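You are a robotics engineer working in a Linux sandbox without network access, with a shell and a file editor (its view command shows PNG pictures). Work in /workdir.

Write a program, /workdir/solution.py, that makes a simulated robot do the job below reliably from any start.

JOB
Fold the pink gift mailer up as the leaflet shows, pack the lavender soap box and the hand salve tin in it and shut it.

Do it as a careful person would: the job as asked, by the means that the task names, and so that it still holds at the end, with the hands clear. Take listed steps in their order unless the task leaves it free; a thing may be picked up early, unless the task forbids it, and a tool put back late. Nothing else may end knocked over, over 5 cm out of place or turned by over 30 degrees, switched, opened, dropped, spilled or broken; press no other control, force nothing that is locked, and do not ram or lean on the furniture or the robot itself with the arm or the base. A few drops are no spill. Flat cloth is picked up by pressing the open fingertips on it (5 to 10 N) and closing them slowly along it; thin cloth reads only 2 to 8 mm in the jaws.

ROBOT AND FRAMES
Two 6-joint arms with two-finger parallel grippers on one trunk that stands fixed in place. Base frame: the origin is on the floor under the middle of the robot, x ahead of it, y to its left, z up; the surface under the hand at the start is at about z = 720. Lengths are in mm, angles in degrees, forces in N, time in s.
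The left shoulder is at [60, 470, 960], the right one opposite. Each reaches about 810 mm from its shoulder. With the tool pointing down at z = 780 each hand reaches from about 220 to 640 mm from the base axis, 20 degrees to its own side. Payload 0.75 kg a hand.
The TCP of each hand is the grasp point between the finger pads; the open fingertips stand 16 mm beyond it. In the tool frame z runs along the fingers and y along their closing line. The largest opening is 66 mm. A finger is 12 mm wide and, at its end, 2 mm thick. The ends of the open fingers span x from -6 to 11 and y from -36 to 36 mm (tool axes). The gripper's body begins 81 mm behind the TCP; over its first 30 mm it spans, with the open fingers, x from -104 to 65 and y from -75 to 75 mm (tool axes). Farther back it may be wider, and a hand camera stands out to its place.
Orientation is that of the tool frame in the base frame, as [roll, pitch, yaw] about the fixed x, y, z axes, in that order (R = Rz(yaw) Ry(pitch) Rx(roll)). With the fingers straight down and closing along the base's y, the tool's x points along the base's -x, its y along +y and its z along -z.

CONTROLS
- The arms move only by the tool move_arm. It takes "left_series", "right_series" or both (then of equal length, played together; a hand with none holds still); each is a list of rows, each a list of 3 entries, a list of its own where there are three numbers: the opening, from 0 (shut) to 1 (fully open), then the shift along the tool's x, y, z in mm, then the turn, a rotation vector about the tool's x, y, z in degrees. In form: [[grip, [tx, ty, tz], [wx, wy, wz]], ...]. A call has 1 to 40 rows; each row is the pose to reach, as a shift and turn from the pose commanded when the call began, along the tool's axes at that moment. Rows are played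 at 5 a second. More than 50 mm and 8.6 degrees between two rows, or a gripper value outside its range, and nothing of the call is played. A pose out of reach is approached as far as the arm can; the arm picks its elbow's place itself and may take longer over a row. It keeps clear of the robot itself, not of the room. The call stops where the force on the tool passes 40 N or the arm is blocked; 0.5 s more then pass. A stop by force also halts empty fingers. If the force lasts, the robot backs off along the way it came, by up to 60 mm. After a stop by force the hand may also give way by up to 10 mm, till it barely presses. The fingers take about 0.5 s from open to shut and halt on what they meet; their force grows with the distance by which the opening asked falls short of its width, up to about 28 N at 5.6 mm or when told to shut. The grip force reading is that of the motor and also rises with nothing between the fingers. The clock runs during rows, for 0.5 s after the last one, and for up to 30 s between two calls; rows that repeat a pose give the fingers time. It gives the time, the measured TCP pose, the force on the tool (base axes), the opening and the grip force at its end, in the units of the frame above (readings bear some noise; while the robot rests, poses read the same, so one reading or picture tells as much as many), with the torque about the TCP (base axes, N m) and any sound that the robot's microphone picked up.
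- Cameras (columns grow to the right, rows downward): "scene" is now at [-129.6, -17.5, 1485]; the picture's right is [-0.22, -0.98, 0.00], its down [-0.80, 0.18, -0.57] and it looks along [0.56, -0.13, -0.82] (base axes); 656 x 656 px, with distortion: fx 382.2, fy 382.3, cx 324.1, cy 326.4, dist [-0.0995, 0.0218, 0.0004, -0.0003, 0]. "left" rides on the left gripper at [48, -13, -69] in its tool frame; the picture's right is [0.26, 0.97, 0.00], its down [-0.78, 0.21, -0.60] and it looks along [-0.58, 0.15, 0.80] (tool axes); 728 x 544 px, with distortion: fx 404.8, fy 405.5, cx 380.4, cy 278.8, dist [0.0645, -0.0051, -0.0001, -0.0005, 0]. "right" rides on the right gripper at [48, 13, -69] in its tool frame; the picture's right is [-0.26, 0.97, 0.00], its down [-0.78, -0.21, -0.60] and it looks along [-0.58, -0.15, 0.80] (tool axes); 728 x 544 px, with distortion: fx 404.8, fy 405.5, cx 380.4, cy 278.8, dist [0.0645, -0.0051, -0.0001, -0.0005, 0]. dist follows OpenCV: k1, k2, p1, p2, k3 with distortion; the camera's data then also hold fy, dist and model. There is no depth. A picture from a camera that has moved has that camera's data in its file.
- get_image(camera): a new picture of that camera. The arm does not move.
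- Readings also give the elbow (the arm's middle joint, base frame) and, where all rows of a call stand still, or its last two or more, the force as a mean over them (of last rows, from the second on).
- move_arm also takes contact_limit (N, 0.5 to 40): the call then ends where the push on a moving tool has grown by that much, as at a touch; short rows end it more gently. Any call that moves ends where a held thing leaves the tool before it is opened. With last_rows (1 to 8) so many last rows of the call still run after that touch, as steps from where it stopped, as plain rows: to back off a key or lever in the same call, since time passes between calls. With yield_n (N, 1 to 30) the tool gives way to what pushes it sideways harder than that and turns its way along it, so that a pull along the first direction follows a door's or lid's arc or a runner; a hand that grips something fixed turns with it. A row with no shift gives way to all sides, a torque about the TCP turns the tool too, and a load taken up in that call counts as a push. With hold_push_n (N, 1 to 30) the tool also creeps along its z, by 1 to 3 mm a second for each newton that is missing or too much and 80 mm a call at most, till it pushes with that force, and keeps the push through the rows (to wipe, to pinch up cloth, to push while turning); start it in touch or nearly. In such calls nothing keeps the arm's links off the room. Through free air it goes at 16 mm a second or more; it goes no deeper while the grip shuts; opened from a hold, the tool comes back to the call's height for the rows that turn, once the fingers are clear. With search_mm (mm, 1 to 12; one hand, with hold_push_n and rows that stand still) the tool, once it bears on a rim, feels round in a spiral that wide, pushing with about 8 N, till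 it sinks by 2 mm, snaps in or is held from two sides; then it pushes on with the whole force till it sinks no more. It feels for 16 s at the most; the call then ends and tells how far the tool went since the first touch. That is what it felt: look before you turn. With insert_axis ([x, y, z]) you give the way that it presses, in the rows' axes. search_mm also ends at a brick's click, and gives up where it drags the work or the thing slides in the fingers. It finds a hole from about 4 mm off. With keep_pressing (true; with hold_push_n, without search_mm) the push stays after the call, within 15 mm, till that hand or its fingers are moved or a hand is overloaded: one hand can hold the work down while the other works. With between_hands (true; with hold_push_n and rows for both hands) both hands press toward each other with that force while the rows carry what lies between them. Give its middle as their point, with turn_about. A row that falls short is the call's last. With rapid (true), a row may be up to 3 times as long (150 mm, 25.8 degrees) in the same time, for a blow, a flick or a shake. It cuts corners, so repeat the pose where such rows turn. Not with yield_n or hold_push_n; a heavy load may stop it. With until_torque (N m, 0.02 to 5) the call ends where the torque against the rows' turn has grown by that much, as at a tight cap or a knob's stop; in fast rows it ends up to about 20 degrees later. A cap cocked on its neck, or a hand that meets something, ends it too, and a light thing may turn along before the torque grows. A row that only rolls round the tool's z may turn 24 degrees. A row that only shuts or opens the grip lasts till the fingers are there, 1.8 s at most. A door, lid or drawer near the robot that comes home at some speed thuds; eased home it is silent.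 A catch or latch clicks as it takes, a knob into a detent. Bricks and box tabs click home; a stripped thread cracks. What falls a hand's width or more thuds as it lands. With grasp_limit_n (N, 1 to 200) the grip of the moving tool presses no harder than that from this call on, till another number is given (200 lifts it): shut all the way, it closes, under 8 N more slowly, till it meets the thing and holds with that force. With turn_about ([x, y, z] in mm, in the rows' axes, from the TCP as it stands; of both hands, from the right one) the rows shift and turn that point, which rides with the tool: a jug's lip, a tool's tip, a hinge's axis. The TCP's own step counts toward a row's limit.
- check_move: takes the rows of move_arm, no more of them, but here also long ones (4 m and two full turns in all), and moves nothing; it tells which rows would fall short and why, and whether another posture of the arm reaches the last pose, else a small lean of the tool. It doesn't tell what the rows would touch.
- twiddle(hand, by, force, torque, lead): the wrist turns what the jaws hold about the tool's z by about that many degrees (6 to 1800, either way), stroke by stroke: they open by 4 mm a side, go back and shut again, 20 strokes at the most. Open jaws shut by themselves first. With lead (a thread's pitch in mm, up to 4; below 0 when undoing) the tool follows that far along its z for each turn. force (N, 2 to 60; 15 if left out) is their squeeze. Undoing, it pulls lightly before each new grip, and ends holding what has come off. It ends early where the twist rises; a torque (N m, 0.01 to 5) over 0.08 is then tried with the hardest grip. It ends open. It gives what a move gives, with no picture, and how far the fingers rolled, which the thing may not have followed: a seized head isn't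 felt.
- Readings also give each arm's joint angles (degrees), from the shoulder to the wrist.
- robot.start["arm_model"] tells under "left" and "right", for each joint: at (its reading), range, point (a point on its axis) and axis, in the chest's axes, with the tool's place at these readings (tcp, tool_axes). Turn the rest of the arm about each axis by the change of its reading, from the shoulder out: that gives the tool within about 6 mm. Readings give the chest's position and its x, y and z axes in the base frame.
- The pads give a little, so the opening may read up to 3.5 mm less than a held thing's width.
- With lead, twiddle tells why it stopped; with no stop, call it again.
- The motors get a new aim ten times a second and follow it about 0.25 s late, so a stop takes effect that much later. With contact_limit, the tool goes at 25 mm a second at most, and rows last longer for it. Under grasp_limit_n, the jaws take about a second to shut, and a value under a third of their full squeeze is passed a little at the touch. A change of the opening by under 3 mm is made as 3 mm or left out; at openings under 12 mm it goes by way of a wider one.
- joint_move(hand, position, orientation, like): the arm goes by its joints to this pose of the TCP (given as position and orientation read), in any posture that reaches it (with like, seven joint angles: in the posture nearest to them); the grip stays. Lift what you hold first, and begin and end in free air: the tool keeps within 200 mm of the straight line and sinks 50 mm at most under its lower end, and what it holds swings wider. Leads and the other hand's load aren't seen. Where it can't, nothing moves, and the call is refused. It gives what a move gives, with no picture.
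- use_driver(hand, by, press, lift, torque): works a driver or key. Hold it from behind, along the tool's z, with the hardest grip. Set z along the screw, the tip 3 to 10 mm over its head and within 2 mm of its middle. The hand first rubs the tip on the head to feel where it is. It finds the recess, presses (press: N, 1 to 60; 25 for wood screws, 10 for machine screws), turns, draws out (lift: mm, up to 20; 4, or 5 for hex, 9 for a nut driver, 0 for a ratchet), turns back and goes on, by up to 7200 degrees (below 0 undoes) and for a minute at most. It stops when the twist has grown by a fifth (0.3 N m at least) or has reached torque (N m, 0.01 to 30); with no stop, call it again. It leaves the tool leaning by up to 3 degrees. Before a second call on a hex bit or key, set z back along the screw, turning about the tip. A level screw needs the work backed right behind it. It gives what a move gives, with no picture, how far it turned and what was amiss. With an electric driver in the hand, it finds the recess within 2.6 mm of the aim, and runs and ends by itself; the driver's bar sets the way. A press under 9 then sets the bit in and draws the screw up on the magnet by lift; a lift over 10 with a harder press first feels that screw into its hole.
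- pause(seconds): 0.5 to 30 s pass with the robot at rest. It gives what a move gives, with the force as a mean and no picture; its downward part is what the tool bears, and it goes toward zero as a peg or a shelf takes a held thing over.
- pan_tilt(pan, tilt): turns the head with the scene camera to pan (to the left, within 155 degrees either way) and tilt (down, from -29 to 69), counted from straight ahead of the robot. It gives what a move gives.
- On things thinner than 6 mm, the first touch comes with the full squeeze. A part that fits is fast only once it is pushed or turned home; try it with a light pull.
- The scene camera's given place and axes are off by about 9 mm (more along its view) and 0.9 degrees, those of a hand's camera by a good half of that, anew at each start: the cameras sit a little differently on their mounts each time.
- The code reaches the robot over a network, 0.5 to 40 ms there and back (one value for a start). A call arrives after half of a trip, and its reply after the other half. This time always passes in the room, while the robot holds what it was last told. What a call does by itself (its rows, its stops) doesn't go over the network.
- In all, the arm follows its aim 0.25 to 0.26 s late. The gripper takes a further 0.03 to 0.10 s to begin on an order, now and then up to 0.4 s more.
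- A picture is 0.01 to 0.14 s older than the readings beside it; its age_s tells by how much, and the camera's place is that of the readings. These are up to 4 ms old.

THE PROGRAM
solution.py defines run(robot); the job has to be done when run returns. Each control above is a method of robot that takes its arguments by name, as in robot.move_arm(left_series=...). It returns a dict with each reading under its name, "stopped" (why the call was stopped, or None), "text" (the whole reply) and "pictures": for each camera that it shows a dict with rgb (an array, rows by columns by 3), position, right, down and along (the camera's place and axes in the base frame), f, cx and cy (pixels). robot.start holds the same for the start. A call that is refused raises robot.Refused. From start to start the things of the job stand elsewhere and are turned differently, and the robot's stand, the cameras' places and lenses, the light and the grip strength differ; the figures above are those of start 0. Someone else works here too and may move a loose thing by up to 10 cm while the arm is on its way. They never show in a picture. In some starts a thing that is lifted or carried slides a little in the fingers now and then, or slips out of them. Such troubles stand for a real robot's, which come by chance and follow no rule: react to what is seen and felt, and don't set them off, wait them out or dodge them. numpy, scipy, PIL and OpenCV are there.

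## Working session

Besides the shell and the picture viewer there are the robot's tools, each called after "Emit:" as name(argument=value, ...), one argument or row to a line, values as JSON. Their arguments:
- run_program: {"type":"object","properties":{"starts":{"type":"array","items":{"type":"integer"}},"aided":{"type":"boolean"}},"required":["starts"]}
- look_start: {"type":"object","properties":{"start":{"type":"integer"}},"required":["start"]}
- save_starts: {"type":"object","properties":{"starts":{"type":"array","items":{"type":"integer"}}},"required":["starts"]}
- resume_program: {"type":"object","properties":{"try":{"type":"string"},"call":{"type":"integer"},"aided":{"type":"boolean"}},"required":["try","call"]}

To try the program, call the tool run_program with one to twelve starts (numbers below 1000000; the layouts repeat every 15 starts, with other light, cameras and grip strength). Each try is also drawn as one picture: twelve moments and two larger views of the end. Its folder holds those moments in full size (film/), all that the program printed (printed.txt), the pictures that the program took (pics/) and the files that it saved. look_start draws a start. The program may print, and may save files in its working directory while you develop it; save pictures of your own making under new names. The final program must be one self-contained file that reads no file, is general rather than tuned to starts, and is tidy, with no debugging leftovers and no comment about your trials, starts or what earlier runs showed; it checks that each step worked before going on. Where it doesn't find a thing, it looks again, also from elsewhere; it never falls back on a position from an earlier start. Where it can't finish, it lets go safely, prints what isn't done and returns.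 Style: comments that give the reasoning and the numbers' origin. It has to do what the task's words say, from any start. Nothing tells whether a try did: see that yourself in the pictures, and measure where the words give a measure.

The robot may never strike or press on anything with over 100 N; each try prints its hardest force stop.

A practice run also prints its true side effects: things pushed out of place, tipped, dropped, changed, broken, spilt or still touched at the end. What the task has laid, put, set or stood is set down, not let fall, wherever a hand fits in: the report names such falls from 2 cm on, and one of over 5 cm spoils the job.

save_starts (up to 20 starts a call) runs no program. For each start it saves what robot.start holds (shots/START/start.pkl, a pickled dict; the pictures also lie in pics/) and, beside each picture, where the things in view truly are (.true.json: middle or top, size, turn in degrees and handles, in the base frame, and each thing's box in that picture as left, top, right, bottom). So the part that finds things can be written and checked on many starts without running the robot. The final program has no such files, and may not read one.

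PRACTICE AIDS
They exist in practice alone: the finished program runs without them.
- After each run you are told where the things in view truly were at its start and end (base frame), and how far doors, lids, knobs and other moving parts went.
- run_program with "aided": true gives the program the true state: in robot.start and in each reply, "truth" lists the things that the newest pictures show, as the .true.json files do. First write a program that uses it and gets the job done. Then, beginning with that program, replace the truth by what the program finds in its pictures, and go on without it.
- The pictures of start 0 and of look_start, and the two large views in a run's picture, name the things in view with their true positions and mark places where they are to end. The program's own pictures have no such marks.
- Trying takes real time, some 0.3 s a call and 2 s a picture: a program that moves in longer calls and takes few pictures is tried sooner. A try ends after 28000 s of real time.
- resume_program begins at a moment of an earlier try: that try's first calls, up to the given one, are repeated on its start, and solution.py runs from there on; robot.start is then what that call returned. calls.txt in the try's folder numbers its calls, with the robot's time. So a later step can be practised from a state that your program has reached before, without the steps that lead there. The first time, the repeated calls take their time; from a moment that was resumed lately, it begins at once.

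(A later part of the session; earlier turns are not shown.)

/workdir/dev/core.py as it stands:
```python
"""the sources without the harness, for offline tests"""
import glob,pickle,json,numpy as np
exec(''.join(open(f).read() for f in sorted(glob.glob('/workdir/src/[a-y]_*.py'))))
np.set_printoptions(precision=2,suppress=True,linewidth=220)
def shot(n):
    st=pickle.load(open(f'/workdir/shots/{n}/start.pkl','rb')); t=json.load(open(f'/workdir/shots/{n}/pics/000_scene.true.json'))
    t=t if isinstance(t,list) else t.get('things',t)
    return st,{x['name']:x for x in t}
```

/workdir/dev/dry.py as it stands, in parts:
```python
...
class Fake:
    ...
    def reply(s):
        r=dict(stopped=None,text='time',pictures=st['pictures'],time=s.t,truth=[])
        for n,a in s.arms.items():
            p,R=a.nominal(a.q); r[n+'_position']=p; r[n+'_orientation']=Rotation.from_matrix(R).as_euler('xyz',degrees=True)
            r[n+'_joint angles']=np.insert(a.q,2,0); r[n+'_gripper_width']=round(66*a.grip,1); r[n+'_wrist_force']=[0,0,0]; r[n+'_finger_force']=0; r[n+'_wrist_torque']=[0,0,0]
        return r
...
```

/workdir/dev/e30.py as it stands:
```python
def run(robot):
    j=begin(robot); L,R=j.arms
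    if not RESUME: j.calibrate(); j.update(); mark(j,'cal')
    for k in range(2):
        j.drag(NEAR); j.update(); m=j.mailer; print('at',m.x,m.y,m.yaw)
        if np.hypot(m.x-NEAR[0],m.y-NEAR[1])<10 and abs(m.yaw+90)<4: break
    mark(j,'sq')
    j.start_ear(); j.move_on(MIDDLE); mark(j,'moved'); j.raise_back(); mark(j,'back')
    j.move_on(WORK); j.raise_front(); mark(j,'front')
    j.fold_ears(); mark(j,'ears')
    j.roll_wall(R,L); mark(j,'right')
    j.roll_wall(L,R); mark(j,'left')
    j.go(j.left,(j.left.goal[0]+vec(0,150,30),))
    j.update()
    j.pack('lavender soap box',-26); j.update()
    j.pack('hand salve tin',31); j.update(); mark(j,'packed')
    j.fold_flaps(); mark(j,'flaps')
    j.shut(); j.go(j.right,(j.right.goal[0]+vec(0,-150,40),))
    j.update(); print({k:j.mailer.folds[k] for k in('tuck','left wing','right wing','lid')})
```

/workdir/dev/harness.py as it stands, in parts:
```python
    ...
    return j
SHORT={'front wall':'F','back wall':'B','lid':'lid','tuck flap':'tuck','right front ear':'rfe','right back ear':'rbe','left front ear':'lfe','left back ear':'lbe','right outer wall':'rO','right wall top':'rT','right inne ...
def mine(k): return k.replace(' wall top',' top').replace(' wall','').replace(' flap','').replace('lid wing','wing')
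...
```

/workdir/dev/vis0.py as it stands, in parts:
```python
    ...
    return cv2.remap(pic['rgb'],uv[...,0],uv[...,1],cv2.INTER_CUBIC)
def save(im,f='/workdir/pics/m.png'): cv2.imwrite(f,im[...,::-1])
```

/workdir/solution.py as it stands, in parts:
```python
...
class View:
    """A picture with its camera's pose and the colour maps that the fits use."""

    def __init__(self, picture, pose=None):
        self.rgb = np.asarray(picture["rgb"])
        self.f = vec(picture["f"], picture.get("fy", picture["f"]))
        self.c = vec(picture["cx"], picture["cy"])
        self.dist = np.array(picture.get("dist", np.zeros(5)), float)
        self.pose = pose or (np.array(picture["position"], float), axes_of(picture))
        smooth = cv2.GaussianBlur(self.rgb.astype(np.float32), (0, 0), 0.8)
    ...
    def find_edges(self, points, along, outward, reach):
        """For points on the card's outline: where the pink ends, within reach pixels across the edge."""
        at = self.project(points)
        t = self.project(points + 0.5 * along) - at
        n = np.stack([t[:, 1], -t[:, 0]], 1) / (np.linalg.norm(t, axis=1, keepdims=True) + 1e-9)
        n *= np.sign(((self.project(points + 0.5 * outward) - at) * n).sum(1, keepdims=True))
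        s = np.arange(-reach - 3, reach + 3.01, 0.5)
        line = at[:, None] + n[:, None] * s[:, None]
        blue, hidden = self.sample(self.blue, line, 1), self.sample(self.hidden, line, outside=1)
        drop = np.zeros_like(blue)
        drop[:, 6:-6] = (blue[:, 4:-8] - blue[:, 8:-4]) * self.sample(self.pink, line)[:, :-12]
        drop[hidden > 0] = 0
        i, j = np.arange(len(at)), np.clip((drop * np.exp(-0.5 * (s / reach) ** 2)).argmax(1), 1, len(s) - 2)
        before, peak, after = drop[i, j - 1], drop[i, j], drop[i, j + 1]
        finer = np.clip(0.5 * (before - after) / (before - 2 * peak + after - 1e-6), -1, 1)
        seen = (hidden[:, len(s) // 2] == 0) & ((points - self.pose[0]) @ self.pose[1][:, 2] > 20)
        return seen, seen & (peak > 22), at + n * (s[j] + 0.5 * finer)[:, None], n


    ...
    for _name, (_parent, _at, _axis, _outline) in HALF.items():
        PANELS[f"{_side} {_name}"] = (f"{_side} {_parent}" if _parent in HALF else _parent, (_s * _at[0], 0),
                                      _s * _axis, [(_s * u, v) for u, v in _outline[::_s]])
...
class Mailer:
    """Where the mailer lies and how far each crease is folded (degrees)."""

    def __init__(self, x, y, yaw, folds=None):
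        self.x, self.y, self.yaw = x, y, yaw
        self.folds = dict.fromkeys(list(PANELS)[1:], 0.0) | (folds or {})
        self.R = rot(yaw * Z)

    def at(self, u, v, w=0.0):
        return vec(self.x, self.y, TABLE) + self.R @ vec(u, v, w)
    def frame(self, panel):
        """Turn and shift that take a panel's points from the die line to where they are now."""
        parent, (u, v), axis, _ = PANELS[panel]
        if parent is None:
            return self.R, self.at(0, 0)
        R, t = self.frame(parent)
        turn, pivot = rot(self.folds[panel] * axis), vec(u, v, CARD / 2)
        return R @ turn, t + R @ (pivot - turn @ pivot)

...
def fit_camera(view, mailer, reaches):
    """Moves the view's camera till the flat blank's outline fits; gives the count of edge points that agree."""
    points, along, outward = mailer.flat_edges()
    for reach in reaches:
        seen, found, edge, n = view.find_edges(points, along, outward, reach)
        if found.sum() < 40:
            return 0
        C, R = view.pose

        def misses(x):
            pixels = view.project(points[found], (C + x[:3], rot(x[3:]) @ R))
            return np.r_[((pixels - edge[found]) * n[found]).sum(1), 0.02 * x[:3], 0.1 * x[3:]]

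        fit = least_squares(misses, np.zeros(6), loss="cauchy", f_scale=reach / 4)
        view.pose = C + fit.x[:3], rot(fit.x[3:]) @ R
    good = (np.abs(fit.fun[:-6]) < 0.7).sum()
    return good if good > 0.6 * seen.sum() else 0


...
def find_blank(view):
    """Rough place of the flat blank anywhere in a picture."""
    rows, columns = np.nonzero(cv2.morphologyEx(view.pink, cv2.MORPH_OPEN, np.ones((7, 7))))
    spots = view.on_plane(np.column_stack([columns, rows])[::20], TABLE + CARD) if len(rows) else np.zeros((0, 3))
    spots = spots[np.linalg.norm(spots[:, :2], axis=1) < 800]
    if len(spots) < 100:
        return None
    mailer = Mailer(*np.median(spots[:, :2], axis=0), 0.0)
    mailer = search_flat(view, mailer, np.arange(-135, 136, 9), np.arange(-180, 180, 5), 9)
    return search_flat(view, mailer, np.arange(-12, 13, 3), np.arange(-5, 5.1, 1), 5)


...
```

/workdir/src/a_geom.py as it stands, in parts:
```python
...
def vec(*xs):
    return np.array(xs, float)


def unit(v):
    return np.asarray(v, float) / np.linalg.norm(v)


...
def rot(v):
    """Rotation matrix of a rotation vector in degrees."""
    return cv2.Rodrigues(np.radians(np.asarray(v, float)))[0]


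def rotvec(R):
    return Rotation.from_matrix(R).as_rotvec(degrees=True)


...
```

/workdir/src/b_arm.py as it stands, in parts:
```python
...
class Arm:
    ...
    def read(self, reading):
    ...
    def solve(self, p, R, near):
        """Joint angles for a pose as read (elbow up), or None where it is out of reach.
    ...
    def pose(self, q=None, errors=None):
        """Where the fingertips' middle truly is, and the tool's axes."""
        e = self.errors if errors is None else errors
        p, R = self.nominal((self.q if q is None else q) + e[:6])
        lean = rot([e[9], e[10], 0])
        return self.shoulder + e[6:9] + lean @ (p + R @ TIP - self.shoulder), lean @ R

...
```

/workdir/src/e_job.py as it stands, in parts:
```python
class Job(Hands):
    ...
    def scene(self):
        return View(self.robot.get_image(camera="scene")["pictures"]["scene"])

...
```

```bash
cd /workdir && cp -r src /tmp/src_backup_064 && cat > src/c_vision.py <<'E'
# ---------------------------------------------------------------- pictures


def axes_of(picture):
    u, _, vt = np.linalg.svd(np.column_stack([picture["right"], picture["down"], picture["along"]]))
    return u @ vt


class View:
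    """A picture with its camera's pose and the colour maps that the fits use."""

    def __init__(self, picture, pose=None, thin=11):
        self.rgb = np.asarray(picture["rgb"])
        self.f = vec(picture["f"], picture.get("fy", picture["f"]))
        self.c = vec(picture["cx"], picture["cy"])
        self.dist = np.array(picture.get("dist", np.zeros(5)), float)
        self.pose = pose or (np.array(picture["position"], float), axes_of(picture))
        smooth = cv2.GaussianBlur(self.rgb.astype(np.float32), (0, 0), 0.8)
        r, g, b = np.moveaxis(smooth, -1, 0)
        self.light = r + g + b + 30
        # Wood, paper and the robot have as much green as the mean of red and blue, in any light. The card
        # lacks a tenth of its light in green, lit or shaded. The lower quartile stands for the colour cast.
        share = (r + b - 2 * g) / self.light
        share -= np.percentile(share[::4, ::4], 25)
        self.magenta = share * self.light
        self.pink = ((share > 0.055) & (r > b)).astype(np.uint8)
        self.purple = ((share > 0.07) & (b > 1.1 * r)).astype(np.uint8)
        self.green = ((share < -0.08) & (g > r)).astype(np.uint8)
        # Dark grey areas are the robot, unless they are thin (in pixels), as the card's cut edges are.
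        grey = (np.abs(share) < 0.055) & (r - b < 0.27 * r) & (r < 0.5 * np.percentile(r[::4, ::4], 99))
        kernel = np.ones((thin, thin))
        self.hidden = cv2.dilate(cv2.morphologyEx(grey.astype(np.uint8), cv2.MORPH_OPEN, kernel), np.ones((thin + 2,) * 2))
        self.hidden[:4] = self.hidden[-4:] = self.hidden[:, :4] = self.hidden[:, -4:] = 1

    def project(self, points, pose=None):
        C, R = pose or self.pose
        P = (points - C) @ R
        xy = P[..., :2] / np.maximum(P[..., 2:], 1e-3)
        x, y = xy[..., 0], xy[..., 1]
        k1, k2, p1, p2 = self.dist[:4]
        r = np.minimum(x * x + y * y, 3.0)
        k = 1 + k1 * r + k2 * r * r
        bent = np.stack([x * k + 2 * p1 * x * y + p2 * (r + 2 * x * x),
                         y * k + 2 * p2 * x * y + p1 * (r + 2 * y * y)], -1)
        return bent * self.f + self.c

    def rays(self, pixels):
        K = np.array([[self.f[0], 0, self.c[0]], [0, self.f[1], self.c[1]], [0, 0, 1]])
        xy = cv2.undistortPoints(np.asarray(pixels, float).reshape(-1, 1, 2), K, self.dist).reshape(-1, 2)
        return np.column_stack([xy, np.ones(len(xy))]) @ self.pose[1].T

    def on_plane(self, pixels, z):
        C, rays = self.pose[0], self.rays(pixels)
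        return C + rays * ((z - C[2]) / rays[:, 2:])

    def sample(self, image, pixels, order=0, outside=0):
        return map_coordinates(image, [pixels[..., 1], pixels[..., 0]], order=order, cval=outside)

    def across(self, points, along, outward):
        """The pixels of points on an edge, and the picture's direction across the edge, outward."""
        at = self.project(points)
        t = self.project(points + 0.5 * along) - at
        n = np.stack([t[:, 1], -t[:, 0]], 1) / (np.linalg.norm(t, axis=1, keepdims=True) + 1e-9)
        return at, n * np.sign(((self.project(points + 0.5 * outward) - at) * n).sum(1, keepdims=True))

    def find_edges(self, points, along, outward, reach):
        """For points on the card's outline: where the pink ends, within reach pixels across the edge."""
        at, n = self.across(points, along, outward)
        s = np.arange(-reach - 3, reach + 3.01, 0.5)
        line = at[:, None] + n[:, None] * s[:, None]
        colour, hidden = self.sample(self.magenta, line, 1), self.sample(self.hidden, line, outside=1)
        drop = np.zeros_like(colour)
        drop[:, 6:-6] = (colour[:, 4:-8] - colour[:, 8:-4]) * self.sample(self.pink, line)[:, 2:-10]
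        drop[hidden > 0] = 0
        i, j = np.arange(len(at)), np.clip((drop * np.exp(-0.5 * (s / reach) ** 2)).argmax(1), 1, len(s) - 2)
        before, peak, after = drop[i, j - 1], drop[i, j], drop[i, j + 1]
        finer = np.clip(0.5 * (before - after) / (before - 2 * peak + after - 1e-6), -1, 1)
        seen = (hidden[:, len(s) // 2] == 0) & ((points - self.pose[0]) @ self.pose[1][:, 2] > 20)
        # Grain makes steps of up to 8 in this colour; the edge of shaded card makes one of about 18.
        return seen, seen & (peak > 10), at + n * (s[j] + 0.5 * finer)[:, None], n


# ---------------------------------------------------------------- the mailer

TABLE = 720.0
CARD = 2.7
# The die line in the mailer's own frame (mm): origin in the middle of the floor, u to the right,
# v toward the lid. Each panel: parent, a point on its crease, the crease's axis, and its outline,
# anticlockwise. Panels of the left side are mirror images of those of the right.
EAR = [(89.75, 62.3), (141, 62.3), (144.8, 66.4), (144.9, 104), (119.7, 118), (89.75, 120)]
HALF = {
    "back ear": ("back", (89.75, 0), -Y, EAR),
    "front ear": ("front", (89.75, 0), -Y, [(u, -v) for u, v in EAR[::-1]]),
    "outer": ("floor", (93.2, 0), -Y, [(93.2, -60.4), (156.3, -60.4), (156.3, 60.4), (93.2, 60.4)]),
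    "top": ("outer", (156.3, 0), -Y, [(156.3, -56.6), (163.1, -56.3), (163.1, 56.3), (156.3, 56.6)]),
    "inner": ("top", (163.1, 0), -Y, [(163.1, -56.3), (224.1, -53.4), (224.1, 53.4), (163.1, 56.3)]),
    "wing": ("lid", (81.7, 0), -Y, [(81.7, 124), (96.1, 127.8), (108, 135.8), (117.9, 146.1), (127.3, 158.8),
                                    (136, 173.3), (136.1, 211.4), (81.7, 230.6)]),
}
PANELS = {
    "floor": (None, (0, 0), X, [(-93.2, -59.1), (93.2, -59.1), (93.2, 59.1), (-93.2, 59.1)]),
    "front": ("floor", (0, -59.1), -X, [(-89.75, -121.9), (-11, -121.9), (-7.5, -114), (0, -111), (7.5, -114),
                                        (11, -121.9), (89.75, -121.9), (89.75, -59.1), (-89.75, -59.1)]),
    "back": ("floor", (0, 59.1), X, [(-89.75, 59.1), (89.75, 59.1), (89.75, 122.1), (-89.75, 122.1)]),
    "lid": ("back", (0, 122.1), X, [(-81.7, 122.1), (81.7, 122.1), (81.7, 236.6), (-81.7, 236.6)]),
    "tuck": ("lid", (0, 236.6), X, [(-77.5, 236.6), (77.5, 236.6), (77.5, 276.5), (71.4, 287.6), (60.1, 293.8),
                                    (-60.1, 293.8), (-71.4, 287.6), (-77.5, 276.5)]),
}
for _side, _s in (("right", 1), ("left", -1)):
    for _name, (_parent, _at, _axis, _outline) in HALF.items():
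        PANELS[f"{_side} {_name}"] = (f"{_side} {_parent}" if _parent in HALF else _parent, (_s * _at[0], 0),
                                      _s * _axis, [(_s * u, v) for u, v in _outline[::_s]])
CREASES = list(PANELS)[1:]


def die_map():
    """The number of the panel at each half millimetre of a 600 mm square round the floor's middle, or -1."""
    cells = np.full((1201, 1201), -1, np.int16)
    for k, (_, _, _, outline) in enumerate(PANELS.values()):
        cv2.fillPoly(cells, [np.int32(np.round(2 * np.array(outline) + 600))], k)
    return cells


def panel_edges(spacing=3.5):
    """Points along the panels' edges: panel, place, direction along the edge and out of the panel."""
    out = []
    for k, (_, _, _, outline) in enumerate(PANELS.values()):
        for a, b in zip(outline, outline[1:] + outline[:1]):
            a, d = vec(*a, 0), vec(*b, 0) - vec(*a, 0)
            count = int(np.linalg.norm(d) / spacing)
            points = [a + d * (i + 1) / (count + 1) for i in range(count)]
            # The tabs on the inner walls' ends are left out of the outline.
            out += [(k, p, unit(d), np.cross(unit(d), Z)) for p in points if abs(p[0]) < 224 or not 17 < abs(p[1]) < 45]
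    return [np.array(column) for column in zip(*out)]


DIE = die_map()
EDGE_PANEL, EDGE_AT, EDGE_ALONG, EDGE_OUT = panel_edges()


class Mailer:
    """Where the mailer lies and how far each crease is folded (degrees)."""

    def __init__(self, x, y, yaw, folds=None):
        self.x, self.y, self.yaw = self.place = vec(x, y, yaw)
        self.folds = dict.fromkeys(CREASES, 0.0) | (folds or {})
        self.R = rot(yaw * Z)
        self.frames = {"floor": (self.R, self.at(0, 0))}

    def at(self, u, v, w=0.0):
        return vec(self.x, self.y, TABLE) + self.R @ vec(u, v, w)

    def way(self, u, v, w):
        return self.R @ unit([u, v, w])

    def frame(self, panel):
        """Turn and shift that take a panel's points from the die line to where they are now."""
        if panel not in self.frames:
            parent, (u, v), axis, _ = PANELS[panel]
            R, t = self.frame(parent)
            turn, pivot = rot(self.folds[panel] * axis), vec(u, v, CARD / 2)
            self.frames[panel] = R @ turn, t + R @ (pivot - turn @ pivot)
        return self.frames[panel]

    def on(self, panel, u, v, w=0.0):
        R, t = self.frame(panel)
        return t + R @ vec(u, v, w)

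    def folded(self, folds):
        return Mailer(*self.place, self.folds | folds)

    def moved(self, place):
        return Mailer(*place, self.folds)

    def shown(self, view, pixels):
        """The number of the panel that each pixel should show, or -1."""
        rays = view.rays(pixels)
        nearest, panel = np.full(len(rays), np.inf), np.full(len(rays), -1)
        for k, name in enumerate(PANELS):
            R, t = self.frame(name)
            eye, d = R.T @ (view.pose[0] - t), rays @ R
            far = (CARD * (eye[2] > 0) - eye[2]) / (d[:, 2] + 1e-12)
            cell = np.clip(2 * (eye[:2] + far[:, None] * d[:, :2]) + 600.5, 0, 1200).astype(int)
            hit = (far > 0) & (far < nearest) & (DIE[cell[:, 1], cell[:, 0]] == k)
            nearest[hit], panel[hit] = far[hit], k
        return panel

    def edges(self, view, which=slice(None)):
        """Points on the edges of the panels' faces that look at the camera, with their two directions."""
        R, t = (np.array(column)[EDGE_PANEL[which]] for column in zip(*map(self.frame, PANELS)))
        at, along, out = (np.einsum("nij,nj->ni", R, a[which]) for a in (EDGE_AT, EDGE_ALONG, EDGE_OUT))
        inner_face = ((view.pose[0] - t) * R[:, :, 2]).sum(1, keepdims=True) > 0
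        return t + at + inner_face * CARD * R[:, :, 2], along, out

    def silhouette(self, view):
        """Which edge points have card on one side and none on the other, as the camera sees them."""
        at, n = view.across(*self.edges(view))
        inside, near, beyond = (self.shown(view, at + k * n) >= 0 for k in (-1.5, 1, 3))
        return np.nonzero(inside & ~near & ~beyond)[0]


def search(view, around, span, turn, steps=8):
    """The place on a grid, within span mm and turn degrees, with the most pink just inside the silhouette only."""
    shifts = np.linspace(-span, span, 2 * steps + 1)
    grid = np.array([(dx, dy, 0) for dx in shifts for dy in shifts])
    margin = max(4.0, span / steps)
    best = -np.inf, None
    for angle in np.linspace(-turn, turn, 2 * int(np.ceil(2.5 * turn / margin)) + 1):
        m = around.moved(around.place + angle * Z)
        points, _, outward = m.edges(view, m.silhouette(view)[::3])
        scores = 0
        for sign in (1, -1):
            pixels = view.project(points - sign * margin * outward + grid[:, None])
            free = 1 - view.sample(view.hidden, pixels, outside=1)
            scores = scores + sign * ((view.sample(view.pink, pixels) - 0.5) * free).sum(-1)
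        if scores.max() > best[0]:
            best = scores.max(), m.moved(m.place + grid[scores.argmax()])
    return best[1]


def fit_camera(view, mailer, reaches):
    """Moves the view's camera till the flat blank's outline fits; gives the count of edge points that agree."""
    points, along, outward = mailer.edges(view, mailer.silhouette(view))
    for reach in reaches:
        seen, found, edge, n = view.find_edges(points, along, outward, reach)
        if found.sum() < 40:
            return 0
        C, R = view.pose

        def misses(x):
            pixels = view.project(points[found], (C + x[:3], rot(x[3:]) @ R))
            return np.r_[((pixels - edge[found]) * n[found]).sum(1), 0.02 * x[:3], 0.1 * x[3:]]

        fit = least_squares(misses, np.zeros(6), loss="cauchy", f_scale=reach / 4)
        view.pose = C + fit.x[:3], rot(fit.x[3:]) @ R
    good = (np.abs(fit.fun[:-6]) < 0.7).sum()
    return good if good > 0.6 * seen.sum() else 0


def carry_camera(view, seeming, mailer):
    """Moves the view's camera so that what seemed to lie at one place lies at the other."""
    turn = mailer.R @ seeming.R.T
    view.pose = mailer.at(0, 0) + turn @ (view.pose[0] - seeming.at(0, 0)), turn @ view.pose[1]


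def locate_camera(view, mailer):
    """A hand camera's true pose from a picture of the flat blank; 6 degrees of error in the arm make 40 mm here."""
    carry_camera(view, search(view, mailer, 40, 7), mailer)
    return fit_camera(view, mailer, (14, 12, 10, 8, 5, 3, 3))


def fit_mailer(view, guess, free):
    """Fits the place, and the folds named in free (with their likely errors), to the silhouette.

    Gives the mailer and the share of the silhouette in view that agrees with it."""
    def unpack(x):
        return Mailer(*x[:3], guess.folds | dict(zip(free, x[3:])))

    start = x = np.r_[guess.place, [guess.folds[name] for name in free]]
    sizes = np.r_[20, 20, 10, list(free.values())]
    for reach in (4, 3, 2, 2):
        which = unpack(x).silhouette(view)
        seen, found, edge, n = view.find_edges(*unpack(x).edges(view, which), reach)
        if found.sum() < 40:
            return guess, 0.0

        def misses(x):
            return ((view.project(unpack(x).edges(view, which[found])[0]) - edge[found]) * n[found]).sum(1)

        # Two steps of Gauss and Newton, in which points count the less the farther they miss.
        slopes = np.column_stack([(misses(x + step) - misses(x)) * 10 for step in 0.1 * np.eye(len(x))])
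        for _ in range(2):
            miss = misses(x)
            weighted = slopes.T / (1 + (miss / (reach / 4)) ** 2)
            x = x - np.linalg.solve(weighted @ slopes + np.diag(sizes**-2.0), weighted @ miss + (x - start) / sizes**2)
    return unpack(x), (np.abs(misses(x)) < 0.8).sum() / seen.sum()


def find_blank(view):
    """Rough place of the flat blank anywhere in a picture."""
    rows, columns = np.nonzero(cv2.morphologyEx(view.pink, cv2.MORPH_OPEN, np.ones((7, 7))))
    spots = view.on_plane(np.column_stack([columns, rows])[::20], TABLE + CARD) if len(rows) else np.zeros((0, 3))
    spots = spots[np.linalg.norm(spots[:, :2], axis=1) < 800]
    if len(spots) < 100:
        return None
    return search(view, search(view, Mailer(*np.median(spots[:, :2], axis=0), 0.0), 140, 180, 12), 12, 5)
E
cat > dev/v1.py <<'E'
exec(open('/workdir/dev/core.py').read())
import time
def truth_pose(t):
    P=[];Q=[];m0=Mailer(0,0,0)
    for k,n in (('front','front wall'),('back','back wall'),('right outer','right outer wall'),('left outer','left outer wall')):
        if 'pink gift mailer '+n in t: P.append(m0.on(k,*PANELS[k][1],1.35)[:2]); Q.append(t['pink gift mailer '+n]['pivot'][:2])
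    b=t['pink gift mailer']; P=np.array(P+[(0,0)]); Q=np.array(Q+[b['centre'][:2]])
    return least_squares(lambda x:np.r_[(P@rot(x[2]*Z)[:2,:2].T+x[:2]-Q).ravel(),x[2]-b['yaw']],[*b['centre'][:2],b['yaw']]).x
if __name__=='__main__':
  for n in range(15):
    st,t=shot(n); t0=time.time(); v=View(st['pictures']['scene'],thin=3); m=find_blank(v); t1=time.time(); m2,a=fit_mailer(v,m,{}); tp=truth_pose(t)
    C,R=v.pose; carry_camera(v,m2,Mailer(*tp)); g=fit_camera(v,Mailer(*tp),(3,2,2))
    print(n,m.place-tp,m2.place-tp,round(a,2),g,'cam',v.pose[0]-C,rotvec(v.pose[1]@R.T),f'{t1-t0:.1f}s {time.time()-t1:.1f}s')
E
python3 dev/v1.py
```

```text
0 [-4.97 -2.11 -0.63] [-3.57 -0.67 -0.24] 0.95 219 cam [-0.33 -1.19 -0.34] [-0.01 -0.22  0.25] 1.7s 0.1s
1 [ -7.05 -10.74  -0.57] [ -6.29 -10.87   0.15] 0.6 278 cam [-9.02 -4.69  6.14] [ 1.   -0.54  0.21] 1.7s 0.1s
2 [-8.8  -4.79 -0.37] [-13.11  -2.52  -0.31] 0.71 324 cam [3.73 2.44 9.33] [-0.15 -0.15  0.25] 1.7s 0.1s
3 [ 6.7  -7.11 -1.16] [ 5.56 -7.07 -1.  ] 0.91 301 cam [-12.43  -1.08   4.85] [ 0.04 -0.17  1.01] 1.7s 0.1s
4 [10.43 14.29 -0.4 ] [ 3.14 15.16 -0.66] 0.59 336 cam [  8.79  -7.39 -14.58] [-0.68 -0.02  0.33] 1.7s 0.1s
5 [ 4.2  -9.36  0.48] [ 2.79 -7.98  0.01] 0.99 306 cam [-4.1   9.79 -0.76] [-0.09 -0.09 -0.06] 1.6s 0.1s
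6 [-1.8  12.54  1.01] [ 2.23 18.18  0.33] 0.93 326 cam [-4.57 -4.04  5.08] [-0.59  0.06 -0.68] 1.7s 0.1s
7 [12.52 -9.77  0.67] [ 10.47 -10.23   1.19] 0.89 308 cam [-9.84  5.37 11.36] [ 0.67  0.42 -0.74] 1.6s 0.1s
8 [-8.41  4.    1.33] [-9.35  4.88  0.72] 0.97 341 cam [ 7.1   4.64 -1.6 ] [-0.19 -0.14 -0.81] 1.7s 0.1s
9 [-7.5  -1.14  0.11] [-8.55 -1.57  0.46] 0.51 237 cam [-7.53 -6.02 13.59] [ 0.52 -0.36 -0.15] 1.7s 0.1s
10 [-17.27  -7.21  -0.65] [-18.39  -4.41  -1.2 ] 0.45 327 cam [-0.28  9.96  6.93] [-0.73 -0.7   0.72] 1.7s 0.1s
11 [19.26 36.81 -0.79] [11.04 33.51 -0.76] 0.62 312 cam [  5.44  -0.39 -15.08] [-2.07  0.21 -0.21] 1.6s 0.1s
12 [19.44 -7.53 -1.01] [ 8.61 -1.42  0.19] 0.5 246 cam [11.14  1.98 -6.08] [ 0.05  0.79 -0.23] 1.6s 0.1s
13 [12.48  1.18  0.89] [10.42 -5.37  0.41] 0.51 210 cam [  1.53  -5.67 -13.63] [0.7  0.09 0.1 ] 1.6s 0.1s
14 [12.53 17.88  0.86] [ 2.   16.01 -0.21] 0.77 328 cam [12.19 -4.54 -3.04] [-0.68  0.6  -0.18] 1.6s 0.1s
```

```bash
cd /workdir && cat > dev/v2.py <<'E'
__name__='x'
exec(open('/workdir/dev/v1.py').read())
import sys
def mine(k): return k.replace('pink gift mailer ','').replace(' wall top',' top').replace(' wall','').replace(' flap','').replace('lid wing','wing')
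def load(f):
    d=pickle.load(open(f,'rb')); return d,{x['name']:x for x in d['truth'] or []}
def campose(f):
    d,t=load(f); v=View(d['pic'],thin=3); m,_=fit_mailer(v,find_blank(v),{}); T=Mailer(*truth_pose(t)); carry_camera(v,m,T); print('cal',fit_camera(v,T,(3,2,2))); return v.pose
def tm(d,t): return Mailer(*truth_pose(t),d['mailer'][3]|{mine(k):x['now'] for k,x in t.items() if 'now' in x and 'mailer' in k})
def overlay(v,m,k=3,box=None):
    P=v.project(m.edges(v)[0]); c=v.project(m.at(0,0,60)).astype(int); x0,y0=c[0]-110,c[1]-90
    im=cv2.resize(v.rgb[y0:y0+170,x0:x0+220],None,fx=k,fy=k,interpolation=cv2.INTER_CUBIC); hid=cv2.resize(v.hidden[y0:y0+170,x0:x0+220],None,fx=k,fy=k,interpolation=0); im[hid>0]=im[hid>0]//2+np.uint8([0,0,70])
    for p in P[m.silhouette(v)]: cv2.circle(im,tuple(np.int32((p-(x0,y0)+.5)*k)),1,(0,255,0),-1)
    return im[...,::-1]
if 'seq' in sys.argv:
  rng=np.random.default_rng(0); ims=[]
  for cal,runs in ((sorted(glob.glob('runs/062*/p*scene.pkl'))[0],['064']),(sorted(glob.glob('runs/020*/p*scene.pkl'))[0],['036','037','038','051','052','053','055','059','061'])):
    pose=campose(cal)
    for f in sorted(sum((glob.glob(f'runs/{r}*/p*scene.pkl') for r in runs),[])):
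        d,t=load(f)
        if 'pink gift mailer' not in t: continue
        T=tm(d,t); v=View(d['pic'],pose,3); t0=time.time()
        free={k:(6. if abs(a)>20 and k in('back','front','tuck','left wing','right wing','lid') or 'ear' in k and abs(a)>5 else 2.) for k,a in T.folds.items()}
        g=Mailer(*(T.place+rng.uniform(-1,1,3)*(10,10,3)),{k:a+rng.uniform(-.7,.7)*free[k] for k,a in T.folds.items()})
        m,a=fit_mailer(v,search(v,g,15,5,5),free)
        print(f[5:8],f[-13:-10],m.place-T.place,round(a,2),{k:round(m.folds[k]-T.folds[k]) for k in T.folds if abs(m.folds[k]-T.folds[k])>2.5},f'{time.time()-t0:.1f}s')
        if a<.8: ims.append(overlay(v,m,2))
  ims=ims[:12]; ims+=[ims[0]*0]*(-len(ims)%4); cv2.imwrite('pics/m.png',np.vstack([np.hstack(ims[i:i+4]) for i in range(0,len(ims),4)]))
E
python3 dev/v2.py seq | cut -c1-170
```

```text
cal 344
064 037 [ 0.39  0.41 -0.03] 1.0 {} 0.2s
064 041 [0.16 0.22 0.04] 0.98 {} 0.1s
064 056 [ 0.42 -0.18 -0.13] 0.96 {} 0.1s
064 061 [ 0.78 -0.17 -0.03] 0.99 {} 0.2s
064 078 [ 0.75 -0.33  0.05] 0.89 {'right back ear': -13} 0.1s
064 086 [-0.07 -0.    0.05] 0.91 {'back': -3} 0.2s
064 102 [ 0.38 -0.16  0.15] 0.89 {} 0.2s
064 103 [-0.12 -0.13  0.24] 0.91 {} 0.2s
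064 109 [ 0.13 -0.13  0.34] 0.92 {'back': -3} 0.2s
064 115 [ 0.22 -0.16  0.  ] 0.93 {} 0.2s
064 120 [ 0.41 -0.44 -0.03] 0.93 {} 0.2s
064 126 [ 0.56 -0.3  -0.06] 0.9 {'left back ear': 3} 0.2s
064 132 [ 0.68 -0.35 -0.06] 0.91 {'left back ear': 3} 0.2s
064 134 [ 0.16 -0.18 -0.02] 0.92 {} 0.2s
064 138 [ 0.44  0.03 -0.  ] 0.9 {} 0.2s
064 150 [-0.09 -0.22 -0.04] 0.94 {} 0.2s
064 171 [-0.36 -0.58 -0.15] 0.84 {'left back ear': 3} 0.2s
064 177 [0.63 0.05 0.01] 0.75 {'right back ear': 4, 'left back ear': 3} 0.2s
064 179 [ 0.61 -0.41  0.22] 0.75 {'right back ear': 4} 0.2s
064 187 [ 0.22 -0.11  0.02] 0.7 {'right back ear': 4} 0.2s
064 208 [-0.   -0.09  0.13] 0.74 {'left back ear': 3} 0.2s
064 213 [ 0.34 -0.07 -0.19] 0.8 {'left back ear': 4} 0.2s
064 214 [ 0.28 -0.16 -0.15] 0.81 {} 0.2s
064 222 [-0.23 -0.31  0.04] 0.8 {} 0.2s
064 223 [-0.1  -0.43  0.06] 0.82 {'left back ear': 3} 0.2s
064 231 [ 0.37 -0.16 -0.05] 0.81 {} 0.2s
064 246 [-0.21 -0.23 -0.04] 0.78 {'right back ear': 3, 'left back ear': 4} 0.2s
064 255 [ 0.21 -0.36 -0.02] 0.75 {} 0.2s
064 268 [0.29 0.29 0.24] 0.87 {'tuck': -3, 'left back ear': -3} 0.2s
cal 308
036 048 [ 0.46  0.08 -0.06] 1.0 {} 0.2s
036 062 [ 0.71 -0.09 -0.01] 0.96 {} 0.1s
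036 072 [-0.01  0.35  0.16] 0.93 {'left back ear': 3} 0.2s
036 088 [0.65 0.47 0.02] 0.98 {} 0.2s
036 089 [0.52 0.42 0.06] 0.97 {} 0.2s
036 100 [0.53 0.41 0.04] 0.93 {'back': -7} 0.2s
036 108 [ 0.24 -0.11  0.36] 0.94 {} 0.2s
037 089 [-0.14  0.39  0.08] 0.69 {'left front ear': 4} 0.2s
037 090 [-0.26  0.76  0.03] 0.93 {'front': 6, 'left back ear': 3} 0.2s
037 096 [0.12 0.1  0.41] 0.91 {'front': 3, 'back': -8} 0.2s
037 102 [-0.61 -0.14  0.37] 0.88 {'front': -3} 0.2s
037 107 [-0.22 -0.47  0.28] 0.89 {'front': 5} 0.2s
037 113 [-0.45 -0.39  0.46] 0.77 {'front': 5, 'back': 11, 'tuck': -3} 0.2s
037 119 [-0.12  0.32  0.18] 0.92 {} 0.2s
037 121 [-0.32  0.74  0.11] 0.94 {'left back ear': 3} 0.2s
038 090 [-0.17  0.41  0.08] 0.95 {'front': 7} 0.2s
038 096 [-0.03  0.03  0.2 ] 0.9 {'front': 4, 'back': -7} 0.2s
038 102 [-0.17 -0.16  0.25] 0.9 {'front': 5} 0.2s
038 107 [-0.23 -0.25  0.14] 0.9 {} 0.2s
038 113 [-0.25 -0.09  0.16] 0.88 {} 0.2s
038 119 [-0.17  0.38  0.26] 0.9 {'front': 3} 0.2s
038 121 [-0.58  0.46  0.19] 0.92 {'right front ear': 4, 'left front ear': -3} 0.2s
051 125 [-0.17  0.32  0.1 ] 0.92 {'right front ear': 4, 'left front ear': -3} 0.2s
051 137 [-0.11  0.06  0.11] 0.92 {'right front ear': -4, 'left back ear': 3} 0.2s
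052 160 [-0.04  0.4  -0.57] 0.94 {'back': 7, 'right back ear': -4, 'right front ear': 4, 'left back ear': 5} 0.2s
052 166 [-0.03 -0.17 -0.07] 0.96 {'left back ear': 3, 'left front ear': -4} 0.2s
052 168 [-0.27  0.02 -0.1 ] 0.93 {'front': -7, 'right front ear': 3} 0.2s
052 176 [-0.54  0.3   0.13] 0.93 {'right back ear': 3, 'right front ear': 3} 0.2s
053 198 [0.16 0.63 0.41] 0.86 {'left front ear': 3} 0.2s
055 203 [-0.14  0.4  -0.17] 0.93 {'right back ear': -4, 'right front ear': 3, 'left back ear': -3, 'left front ear': -3} 0.2s
055 204 [-0.22  0.47 -0.05] 0.91 {'front': 3, 'right back ear': -3, 'right front ear': 3, 'left back ear': 3, 'left front ear': -4} 0.2s
055 212 [-0.29  0.37  0.07] 0.9 {'front': 3, 'right front ear': -8} 0.2s
055 213 [-0.28  0.67  0.15] 0.87 {'right front ear': 4, 'left back ear': 4, 'left front ear': 3} 0.2s
055 221 [-0.12  0.76 -0.27] 0.9 {'right back ear': -4, 'right front ear': 3} 0.2s
055 231 [0.05 0.39 0.08] 0.89 {'left front ear': 3} 0.2s
055 248 [0.11 0.04 0.18] 0.85 {} 0.2s
059 236 [-0.06  0.26  0.2 ] 0.86 {'left back ear': -4, 'left front ear': -4} 0.2s
059 245 [-0.33 -0.24  0.41] 0.84 {'front': -7} 0.2s
059 258 [-0.16  0.37  0.04] 0.86 {'right back ear': -7, 'left back ear': -3, 'left front ear': 4, 'left wing': -8} 0.2s
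059 260 [ 0.1   0.79 -0.2 ] 0.86 {'tuck': 4, 'right back ear': 3, 'right wing': -3, 'left back ear': -4, 'left wing': -5} 0.2s
061 247 [-0.22  0.78  0.48] 0.83 {'tuck': -10, 'right front ear': -3, 'left back ear': -3} 0.2s
061 251 [-0.43  0.47  0.39] 0.79 {'tuck': -4, 'left front ear': -4} 0.2s
061 265 [ 0.   -1.04  0.22] 0.89 {'front': -3, 'lid': -15, 'right wing': 3, 'left front ear': -3} 0.1s
061 267 [-0.47 -0.6   0.19] 0.92 {'front': 6, 'lid': 5, 'right front ear': 3, 'right wing': -3} 0.2s
```

```bash
cd /workdir && python3 - <<'E'
p='src/c_vision.py'; s=open(p).read()
s=s.replace('''def find_blank(view):''','''def likeliest(view, mailers):
    """Which of these mailers the picture shows: pink just where there is card, and each panel evenly lit."""
    corners = np.concatenate([view.project(m.edges(view)[0]) for m in mailers])
    low, high = np.clip([corners.min(0) - 5, corners.max(0) + 5], 0, view.pink.shape[::-1]).astype(int)
    pixels = np.mgrid[low[0]:high[0], low[1]:high[1]].reshape(2, -1).T
    pixels = pixels[(view.hidden[pixels[:, 1], pixels[:, 0]] == 0) & (pixels.sum(1) % 2 == 0)]
    pink, light = view.pink[pixels[:, 1], pixels[:, 0]] > 0, np.log(view.light[pixels[:, 1], pixels[:, 0]])

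    def misfit(mailer):
        panel = mailer.shown(view, pixels)
        uneven = [light[pink & (panel == k)] for k in range(len(PANELS))]
        # Upright card is a quarter darker than flat card; a pixel that far off counts almost as a wrong colour.
        return (pink != (panel >= 0)).sum() + sum(np.minimum(3 * np.abs(a - np.median(a)), 0.7).sum() for a in uneven if len(a))

    return min(mailers, key=misfit)


def find_blank(view):''')
open(p,'w').write(s)
E
cat > dev/v3.py <<'E'
exec(open('/workdir/dev/v2.py').read())
for cal,runs in ((sorted(glob.glob('runs/062*/p*scene.pkl'))[0],['064']),(sorted(glob.glob('runs/020*/p*scene.pkl'))[0],['036','038','051','052','055','059','061'])):
    pose=campose(cal)
    for f in sorted(sum((glob.glob(f'runs/{r}*/p*scene.pkl') for r in runs),[]))[::2]:
        d,t=load(f)
        if 'pink gift mailer' not in t: continue
        T=tm(d,t); v=View(d['pic'],pose,3); t0=time.time(); m,_=fit_mailer(v,T,{'back':3}); out=[]
        F=T.folds; names=['back','front'] if F['right outer']<45 else []
        names+=[f'{s} {w} ear' for s in('right','left') for w in('back','front') if F[w]>45 and F[s+' outer']<45]
        if F['left outer']>45: names+=['right wing','left wing','tuck','lid']
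        for k in names:
            b=likeliest(v,[m.folded({k:a}) for a in range(0,111,10)]).folds[k]; out.append(f"{''.join(w[0] for w in k.split())} {F[k]:.0f}/{b}"+('!!' if abs(b-F[k])>15 else ''))
        print(f[5:8],f[-13:-10],' '.join(out),f'{(time.time()-t0)/len(names or [1]):.1f}s')
import glob
for run in('062','020'):
    fs=sorted(glob.glob(f'runs/{run}*/p0[0-3]*_[lr]*.pkl')); o=[]
    for f in fs:
        d,t=load(f); v=View(d['pic'],d['pose']); t0=time.time(); o.append((locate_camera(v,Mailer(*d['mailer'])),round(time.time()-t0,1)))
    print(run,o)
E
python3 dev/v3.py | cut -c1-250
```

```text
cal 344
064 037 b -0/0 f 0/40!! 0.1s
064 056 b -0/0 f 0/0 0.1s
064 078 b 86/90 f 1/10 rbe 13/0 lbe -10/0 0.1s
064 102 b 82/80 f 1/0 rbe -8/0 lbe -10/0 0.1s
064 109 b 82/80 f 1/0 rbe 80/110!! lbe -10/0 0.1s
064 120 b 78/80 f 1/0 rbe 80/110!! lbe -10/0 0.1s
064 132 b 77/80 f 1/0 rbe 80/110!! lbe 82/80 0.1s
064 138 b 77/80 f 1/0 rbe 80/110!! lbe 81/80 0.1s
064 171 lbe 81/80 0.1s
064 179 lbe 81/80 0.1s
064 208 rw 1/10 lw 1/100!! t -0/0 l 1/0 0.1s
064 214 rw 1/10 lw 1/10 t -0/0 l 1/0 0.1s
064 223 rw 1/10 lw 1/10 t -0/0 l 1/0 0.1s
064 246 rw 91/110!! lw 90/90 t -0/0 l -0/0 0.1s
064 268 rw 91/70!! lw 90/70!! t 66/70 l 57/60 0.1s
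cal 308
036 048 b -0/0 f 0/40!! 0.1s
036 072 b 84/80 f 0/0 rbe 3/0 lbe -10/0 0.1s
036 089 b 84/80 f 1/0 rbe -9/0 lbe -10/0 0.1s
036 108 b 75/70 f 1/0 rbe 80/80 lbe 80/80 0.1s
038 096 b 84/70 f 86/80 rbe 80/80 rfe -12/0 lbe -10/0 lfe -12/0 0.1s
038 107 b 77/70 f 78/80 rbe 80/80 rfe 84/0!! lbe -10/0 lfe -12/0 0.1s
038 119 b 77/70 f 78/80 rbe 80/80 rfe 84/0!! lbe 82/80 lfe 86/0!! 0.1s
051 125 b 77/70 f 79/80 rbe 80/80 rfe 84/90 lbe 82/80 lfe 86/0!! 0.1s
052 160 lbe 81/110!! lfe 85/0!! 0.1s
052 168 lbe 81/80 lfe 85/110!! 0.1s
055 203 rw 1/0 lw 1/0 t -0/0 l 0/0 0.1s
055 212 rw 1/0 lw 1/0 t -0/0 l 0/0 0.1s
055 221 rw 1/0 lw 1/0 t -0/0 l -0/0 0.1s
055 248 rw 104/100 lw 84/110!! t 92/100 l -0/0 0.1s
059 245 rw 88/90 lw 91/110!! t 56/60 l 1/0 0.1s
059 260 rw 88/90 lw 91/80 t 71/80 l 38/40 0.0s
061 251 rw 88/90 lw 91/110!! t 56/60 l 1/0 0.1s
061 267 rw 89/70!! lw 91/70!! t 88/110!! l 91/90 0.1s
062 [(np.int64(158), 0.2), (np.int64(135), 0.2), (np.int64(202), 0.1), (np.int64(163), 0.1), (np.int64(160), 0.1), (np.int64(197), 0.2), (np.int64(156), 0.2), (np.int64(183), 0.2), (np.int64(251), 0.2), (np.int64(169), 0.1), (np.int64(218), 0.2), (np
020 [(np.int64(168), 0.2), (np.int64(185), 0.2), (0, 0.2), (np.int64(210), 0.2), (np.int64(177), 0.2), (np.int64(156), 0.2), (np.int64(155), 0.2), (np.int64(143), 0.2), (np.int64(137), 0.2), (np.int64(199), 0.1), (np.int64(159), 0.1), (np.int64(146),
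```

```bash
cd /workdir && cat > /tmp/o.py <<'E'
exec(open('/workdir/dev/v2.py').read())
pose=campose(sorted(glob.glob('runs/020*/p*scene.pkl'))[0]); ims=[]
for f in ('038*/p096','038*/p107','038*/p121','061*/p267'):
    d,t=load(glob.glob(f'runs/{f}_scene.pkl')[0]); v=View(d['pic'],pose,3); m,_=fit_mailer(v,tm(d,t),{'back':3}); c=v.project(m.at(0,0,30)).astype(int)
    ims.append(cv2.resize(v.rgb[c[1]-50:c[1]+45,c[0]-80:c[0]+80],None,fx=5,fy=5,interpolation=cv2.INTER_CUBIC)[...,::-1])
cv2.imwrite('pics/m.png',np.vstack([np.hstack(ims[:2]),np.hstack(ims[2:])]))
E
python3 /tmp/o.py
```

```text
cal 308
```

View /workdir/pics/m.png

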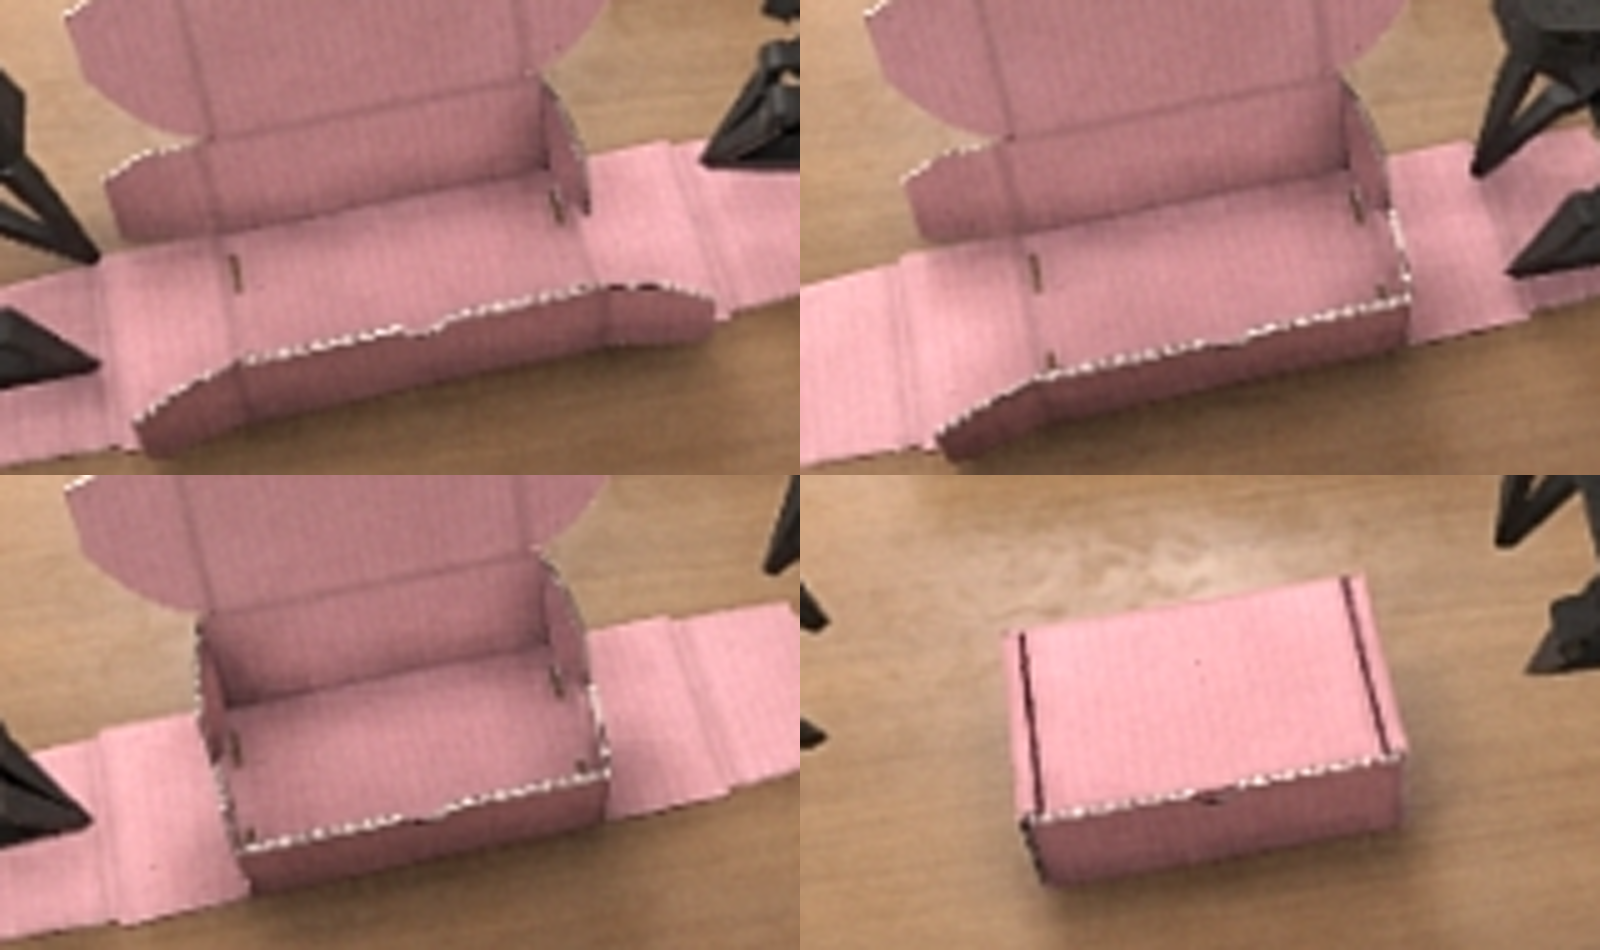

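```bash
cd /workdir && python3 - <<'E'
p='src/c_vision.py'; s=open(p).read()
s=s.replace('''        uneven = [light[pink & (panel == k)] for k in range(len(PANELS))]
''','''        planes = np.array([mailer.plane(name) for name in PANELS])[panel]
        uneven = [light[pink & (panel >= 0) & (planes == name)] for name in PANELS]
''').replace("and each panel evenly lit","and each plane evenly lit")
s=s.replace('''    def shown(self, view, pixels):''','''    def plane(self, panel):
        """The innermost panel that lies about in one plane with this one."""
        return self.plane(PANELS[panel][0]) if abs(self.folds.get(panel, 90)) < 35 else panel

    def shown(self, view, pixels):''')
open(p,'w').write(s)
p='dev/v3.py'; s=open(p).read()
s=s.replace("for a in range(0,111,10)]).folds[k]","for a in (-5,20,50,85)]).folds[k]").replace("abs(b-F[k])>15","abs(b-F[k])>25").replace("[::2]","").replace("        print(f[5:8]","        if '!' in ''.join(out): print(f[5:8]").split("import glob")[0]
open(p,'w').write(s)
E
python3 dev/v3.py | cut -c1-250
```

```text
cal 344
064 037 b -0/-5 f 0/50!! 0.0s
064 041 b -0/-5 f 0/50!! 0.0s
064 150 b 77/85 f 1/-5 rbe 80/85 lbe 81/50!! 0.0s
064 208 rw 1/-5 lw 1/85!! t -0/-5 l 1/-5 0.0s
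cal 308
036 048 b -0/-5 f 0/50!! 0.0s
036 062 b 99/85 f 0/-5 rbe 3/50!! lbe 0/-5 0.0s
036 100 b 84/50!! f 1/-5 rbe 80/85 lbe -10/-5 0.0s
036 108 b 75/50!! f 1/-5 rbe 80/85 lbe 80/85 0.0s
038 096 b 84/50!! f 86/85 rbe 80/85 rfe -12/-5 lbe -10/-5 lfe -12/-5 0.0s
038 102 b 77/50!! f 85/85 rbe 80/85 rfe 84/85 lbe -10/-5 lfe -12/-5 0.0s
038 107 b 77/50!! f 78/85 rbe 80/85 rfe 84/85 lbe -10/-5 lfe -12/-5 0.0s
038 113 b 77/50!! f 78/85 rbe 80/85 rfe 84/85 lbe 82/85 lfe -12/-5 0.0s
038 119 b 77/50!! f 78/85 rbe 80/85 rfe 84/85 lbe 82/85 lfe 86/85 0.0s
038 121 b 77/50!! f 79/85 rbe 80/85 rfe 84/85 lbe 82/85 lfe 86/85 0.0s
051 125 b 77/50!! f 79/85 rbe 80/85 rfe 84/85 lbe 82/85 lfe 86/85 0.0s
051 137 b 77/50!! f 79/85 rbe 80/85 rfe 84/85 lbe 82/50!! lfe 86/50!! 0.0s
052 160 lbe 81/85 lfe 85/50!! 0.0s
061 265 rw 89/85 lw 91/85 t 56/85!! l 91/50!! 0.0s
061 267 rw 89/85 lw 91/85 t 88/85 l 91/50!! 0.0s
```

```bash
cd /workdir && cat > /tmp/o.py <<'E'
exec(open('/workdir/dev/core.py').read())
ims=[]
for n in (0,2,5,12,13):
    st,t=shot(n); row=[]
    for cam,half,thin in (('right',85,11),('scene',42,3)):
        v=View(st['pictures'][cam],thin=thin); c=v.project((vec(*t['lavender soap box']['centre'])+t['hand salve tin']['centre'])/2).astype(int); half=int(half*1.3)
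        x0,y0=max(c[0]-half,0),max(c[1]-half,0); im=v.rgb.copy(); k=im.copy(); k[v.purple>0]=(255,0,255); k[v.green>0]=(0,255,0)
        row+=[cv2.resize(a[y0:y0+2*half,x0:x0+2*half],(300,300),interpolation=cv2.INTER_CUBIC) for a in ((im,k) if cam=='right' else (k,))]
    ims.append(np.vstack(row))
cv2.imwrite('pics/m.png',np.hstack(ims)[...,::-1])
E
python3 /tmp/o.py
```

```text
(no output)
```

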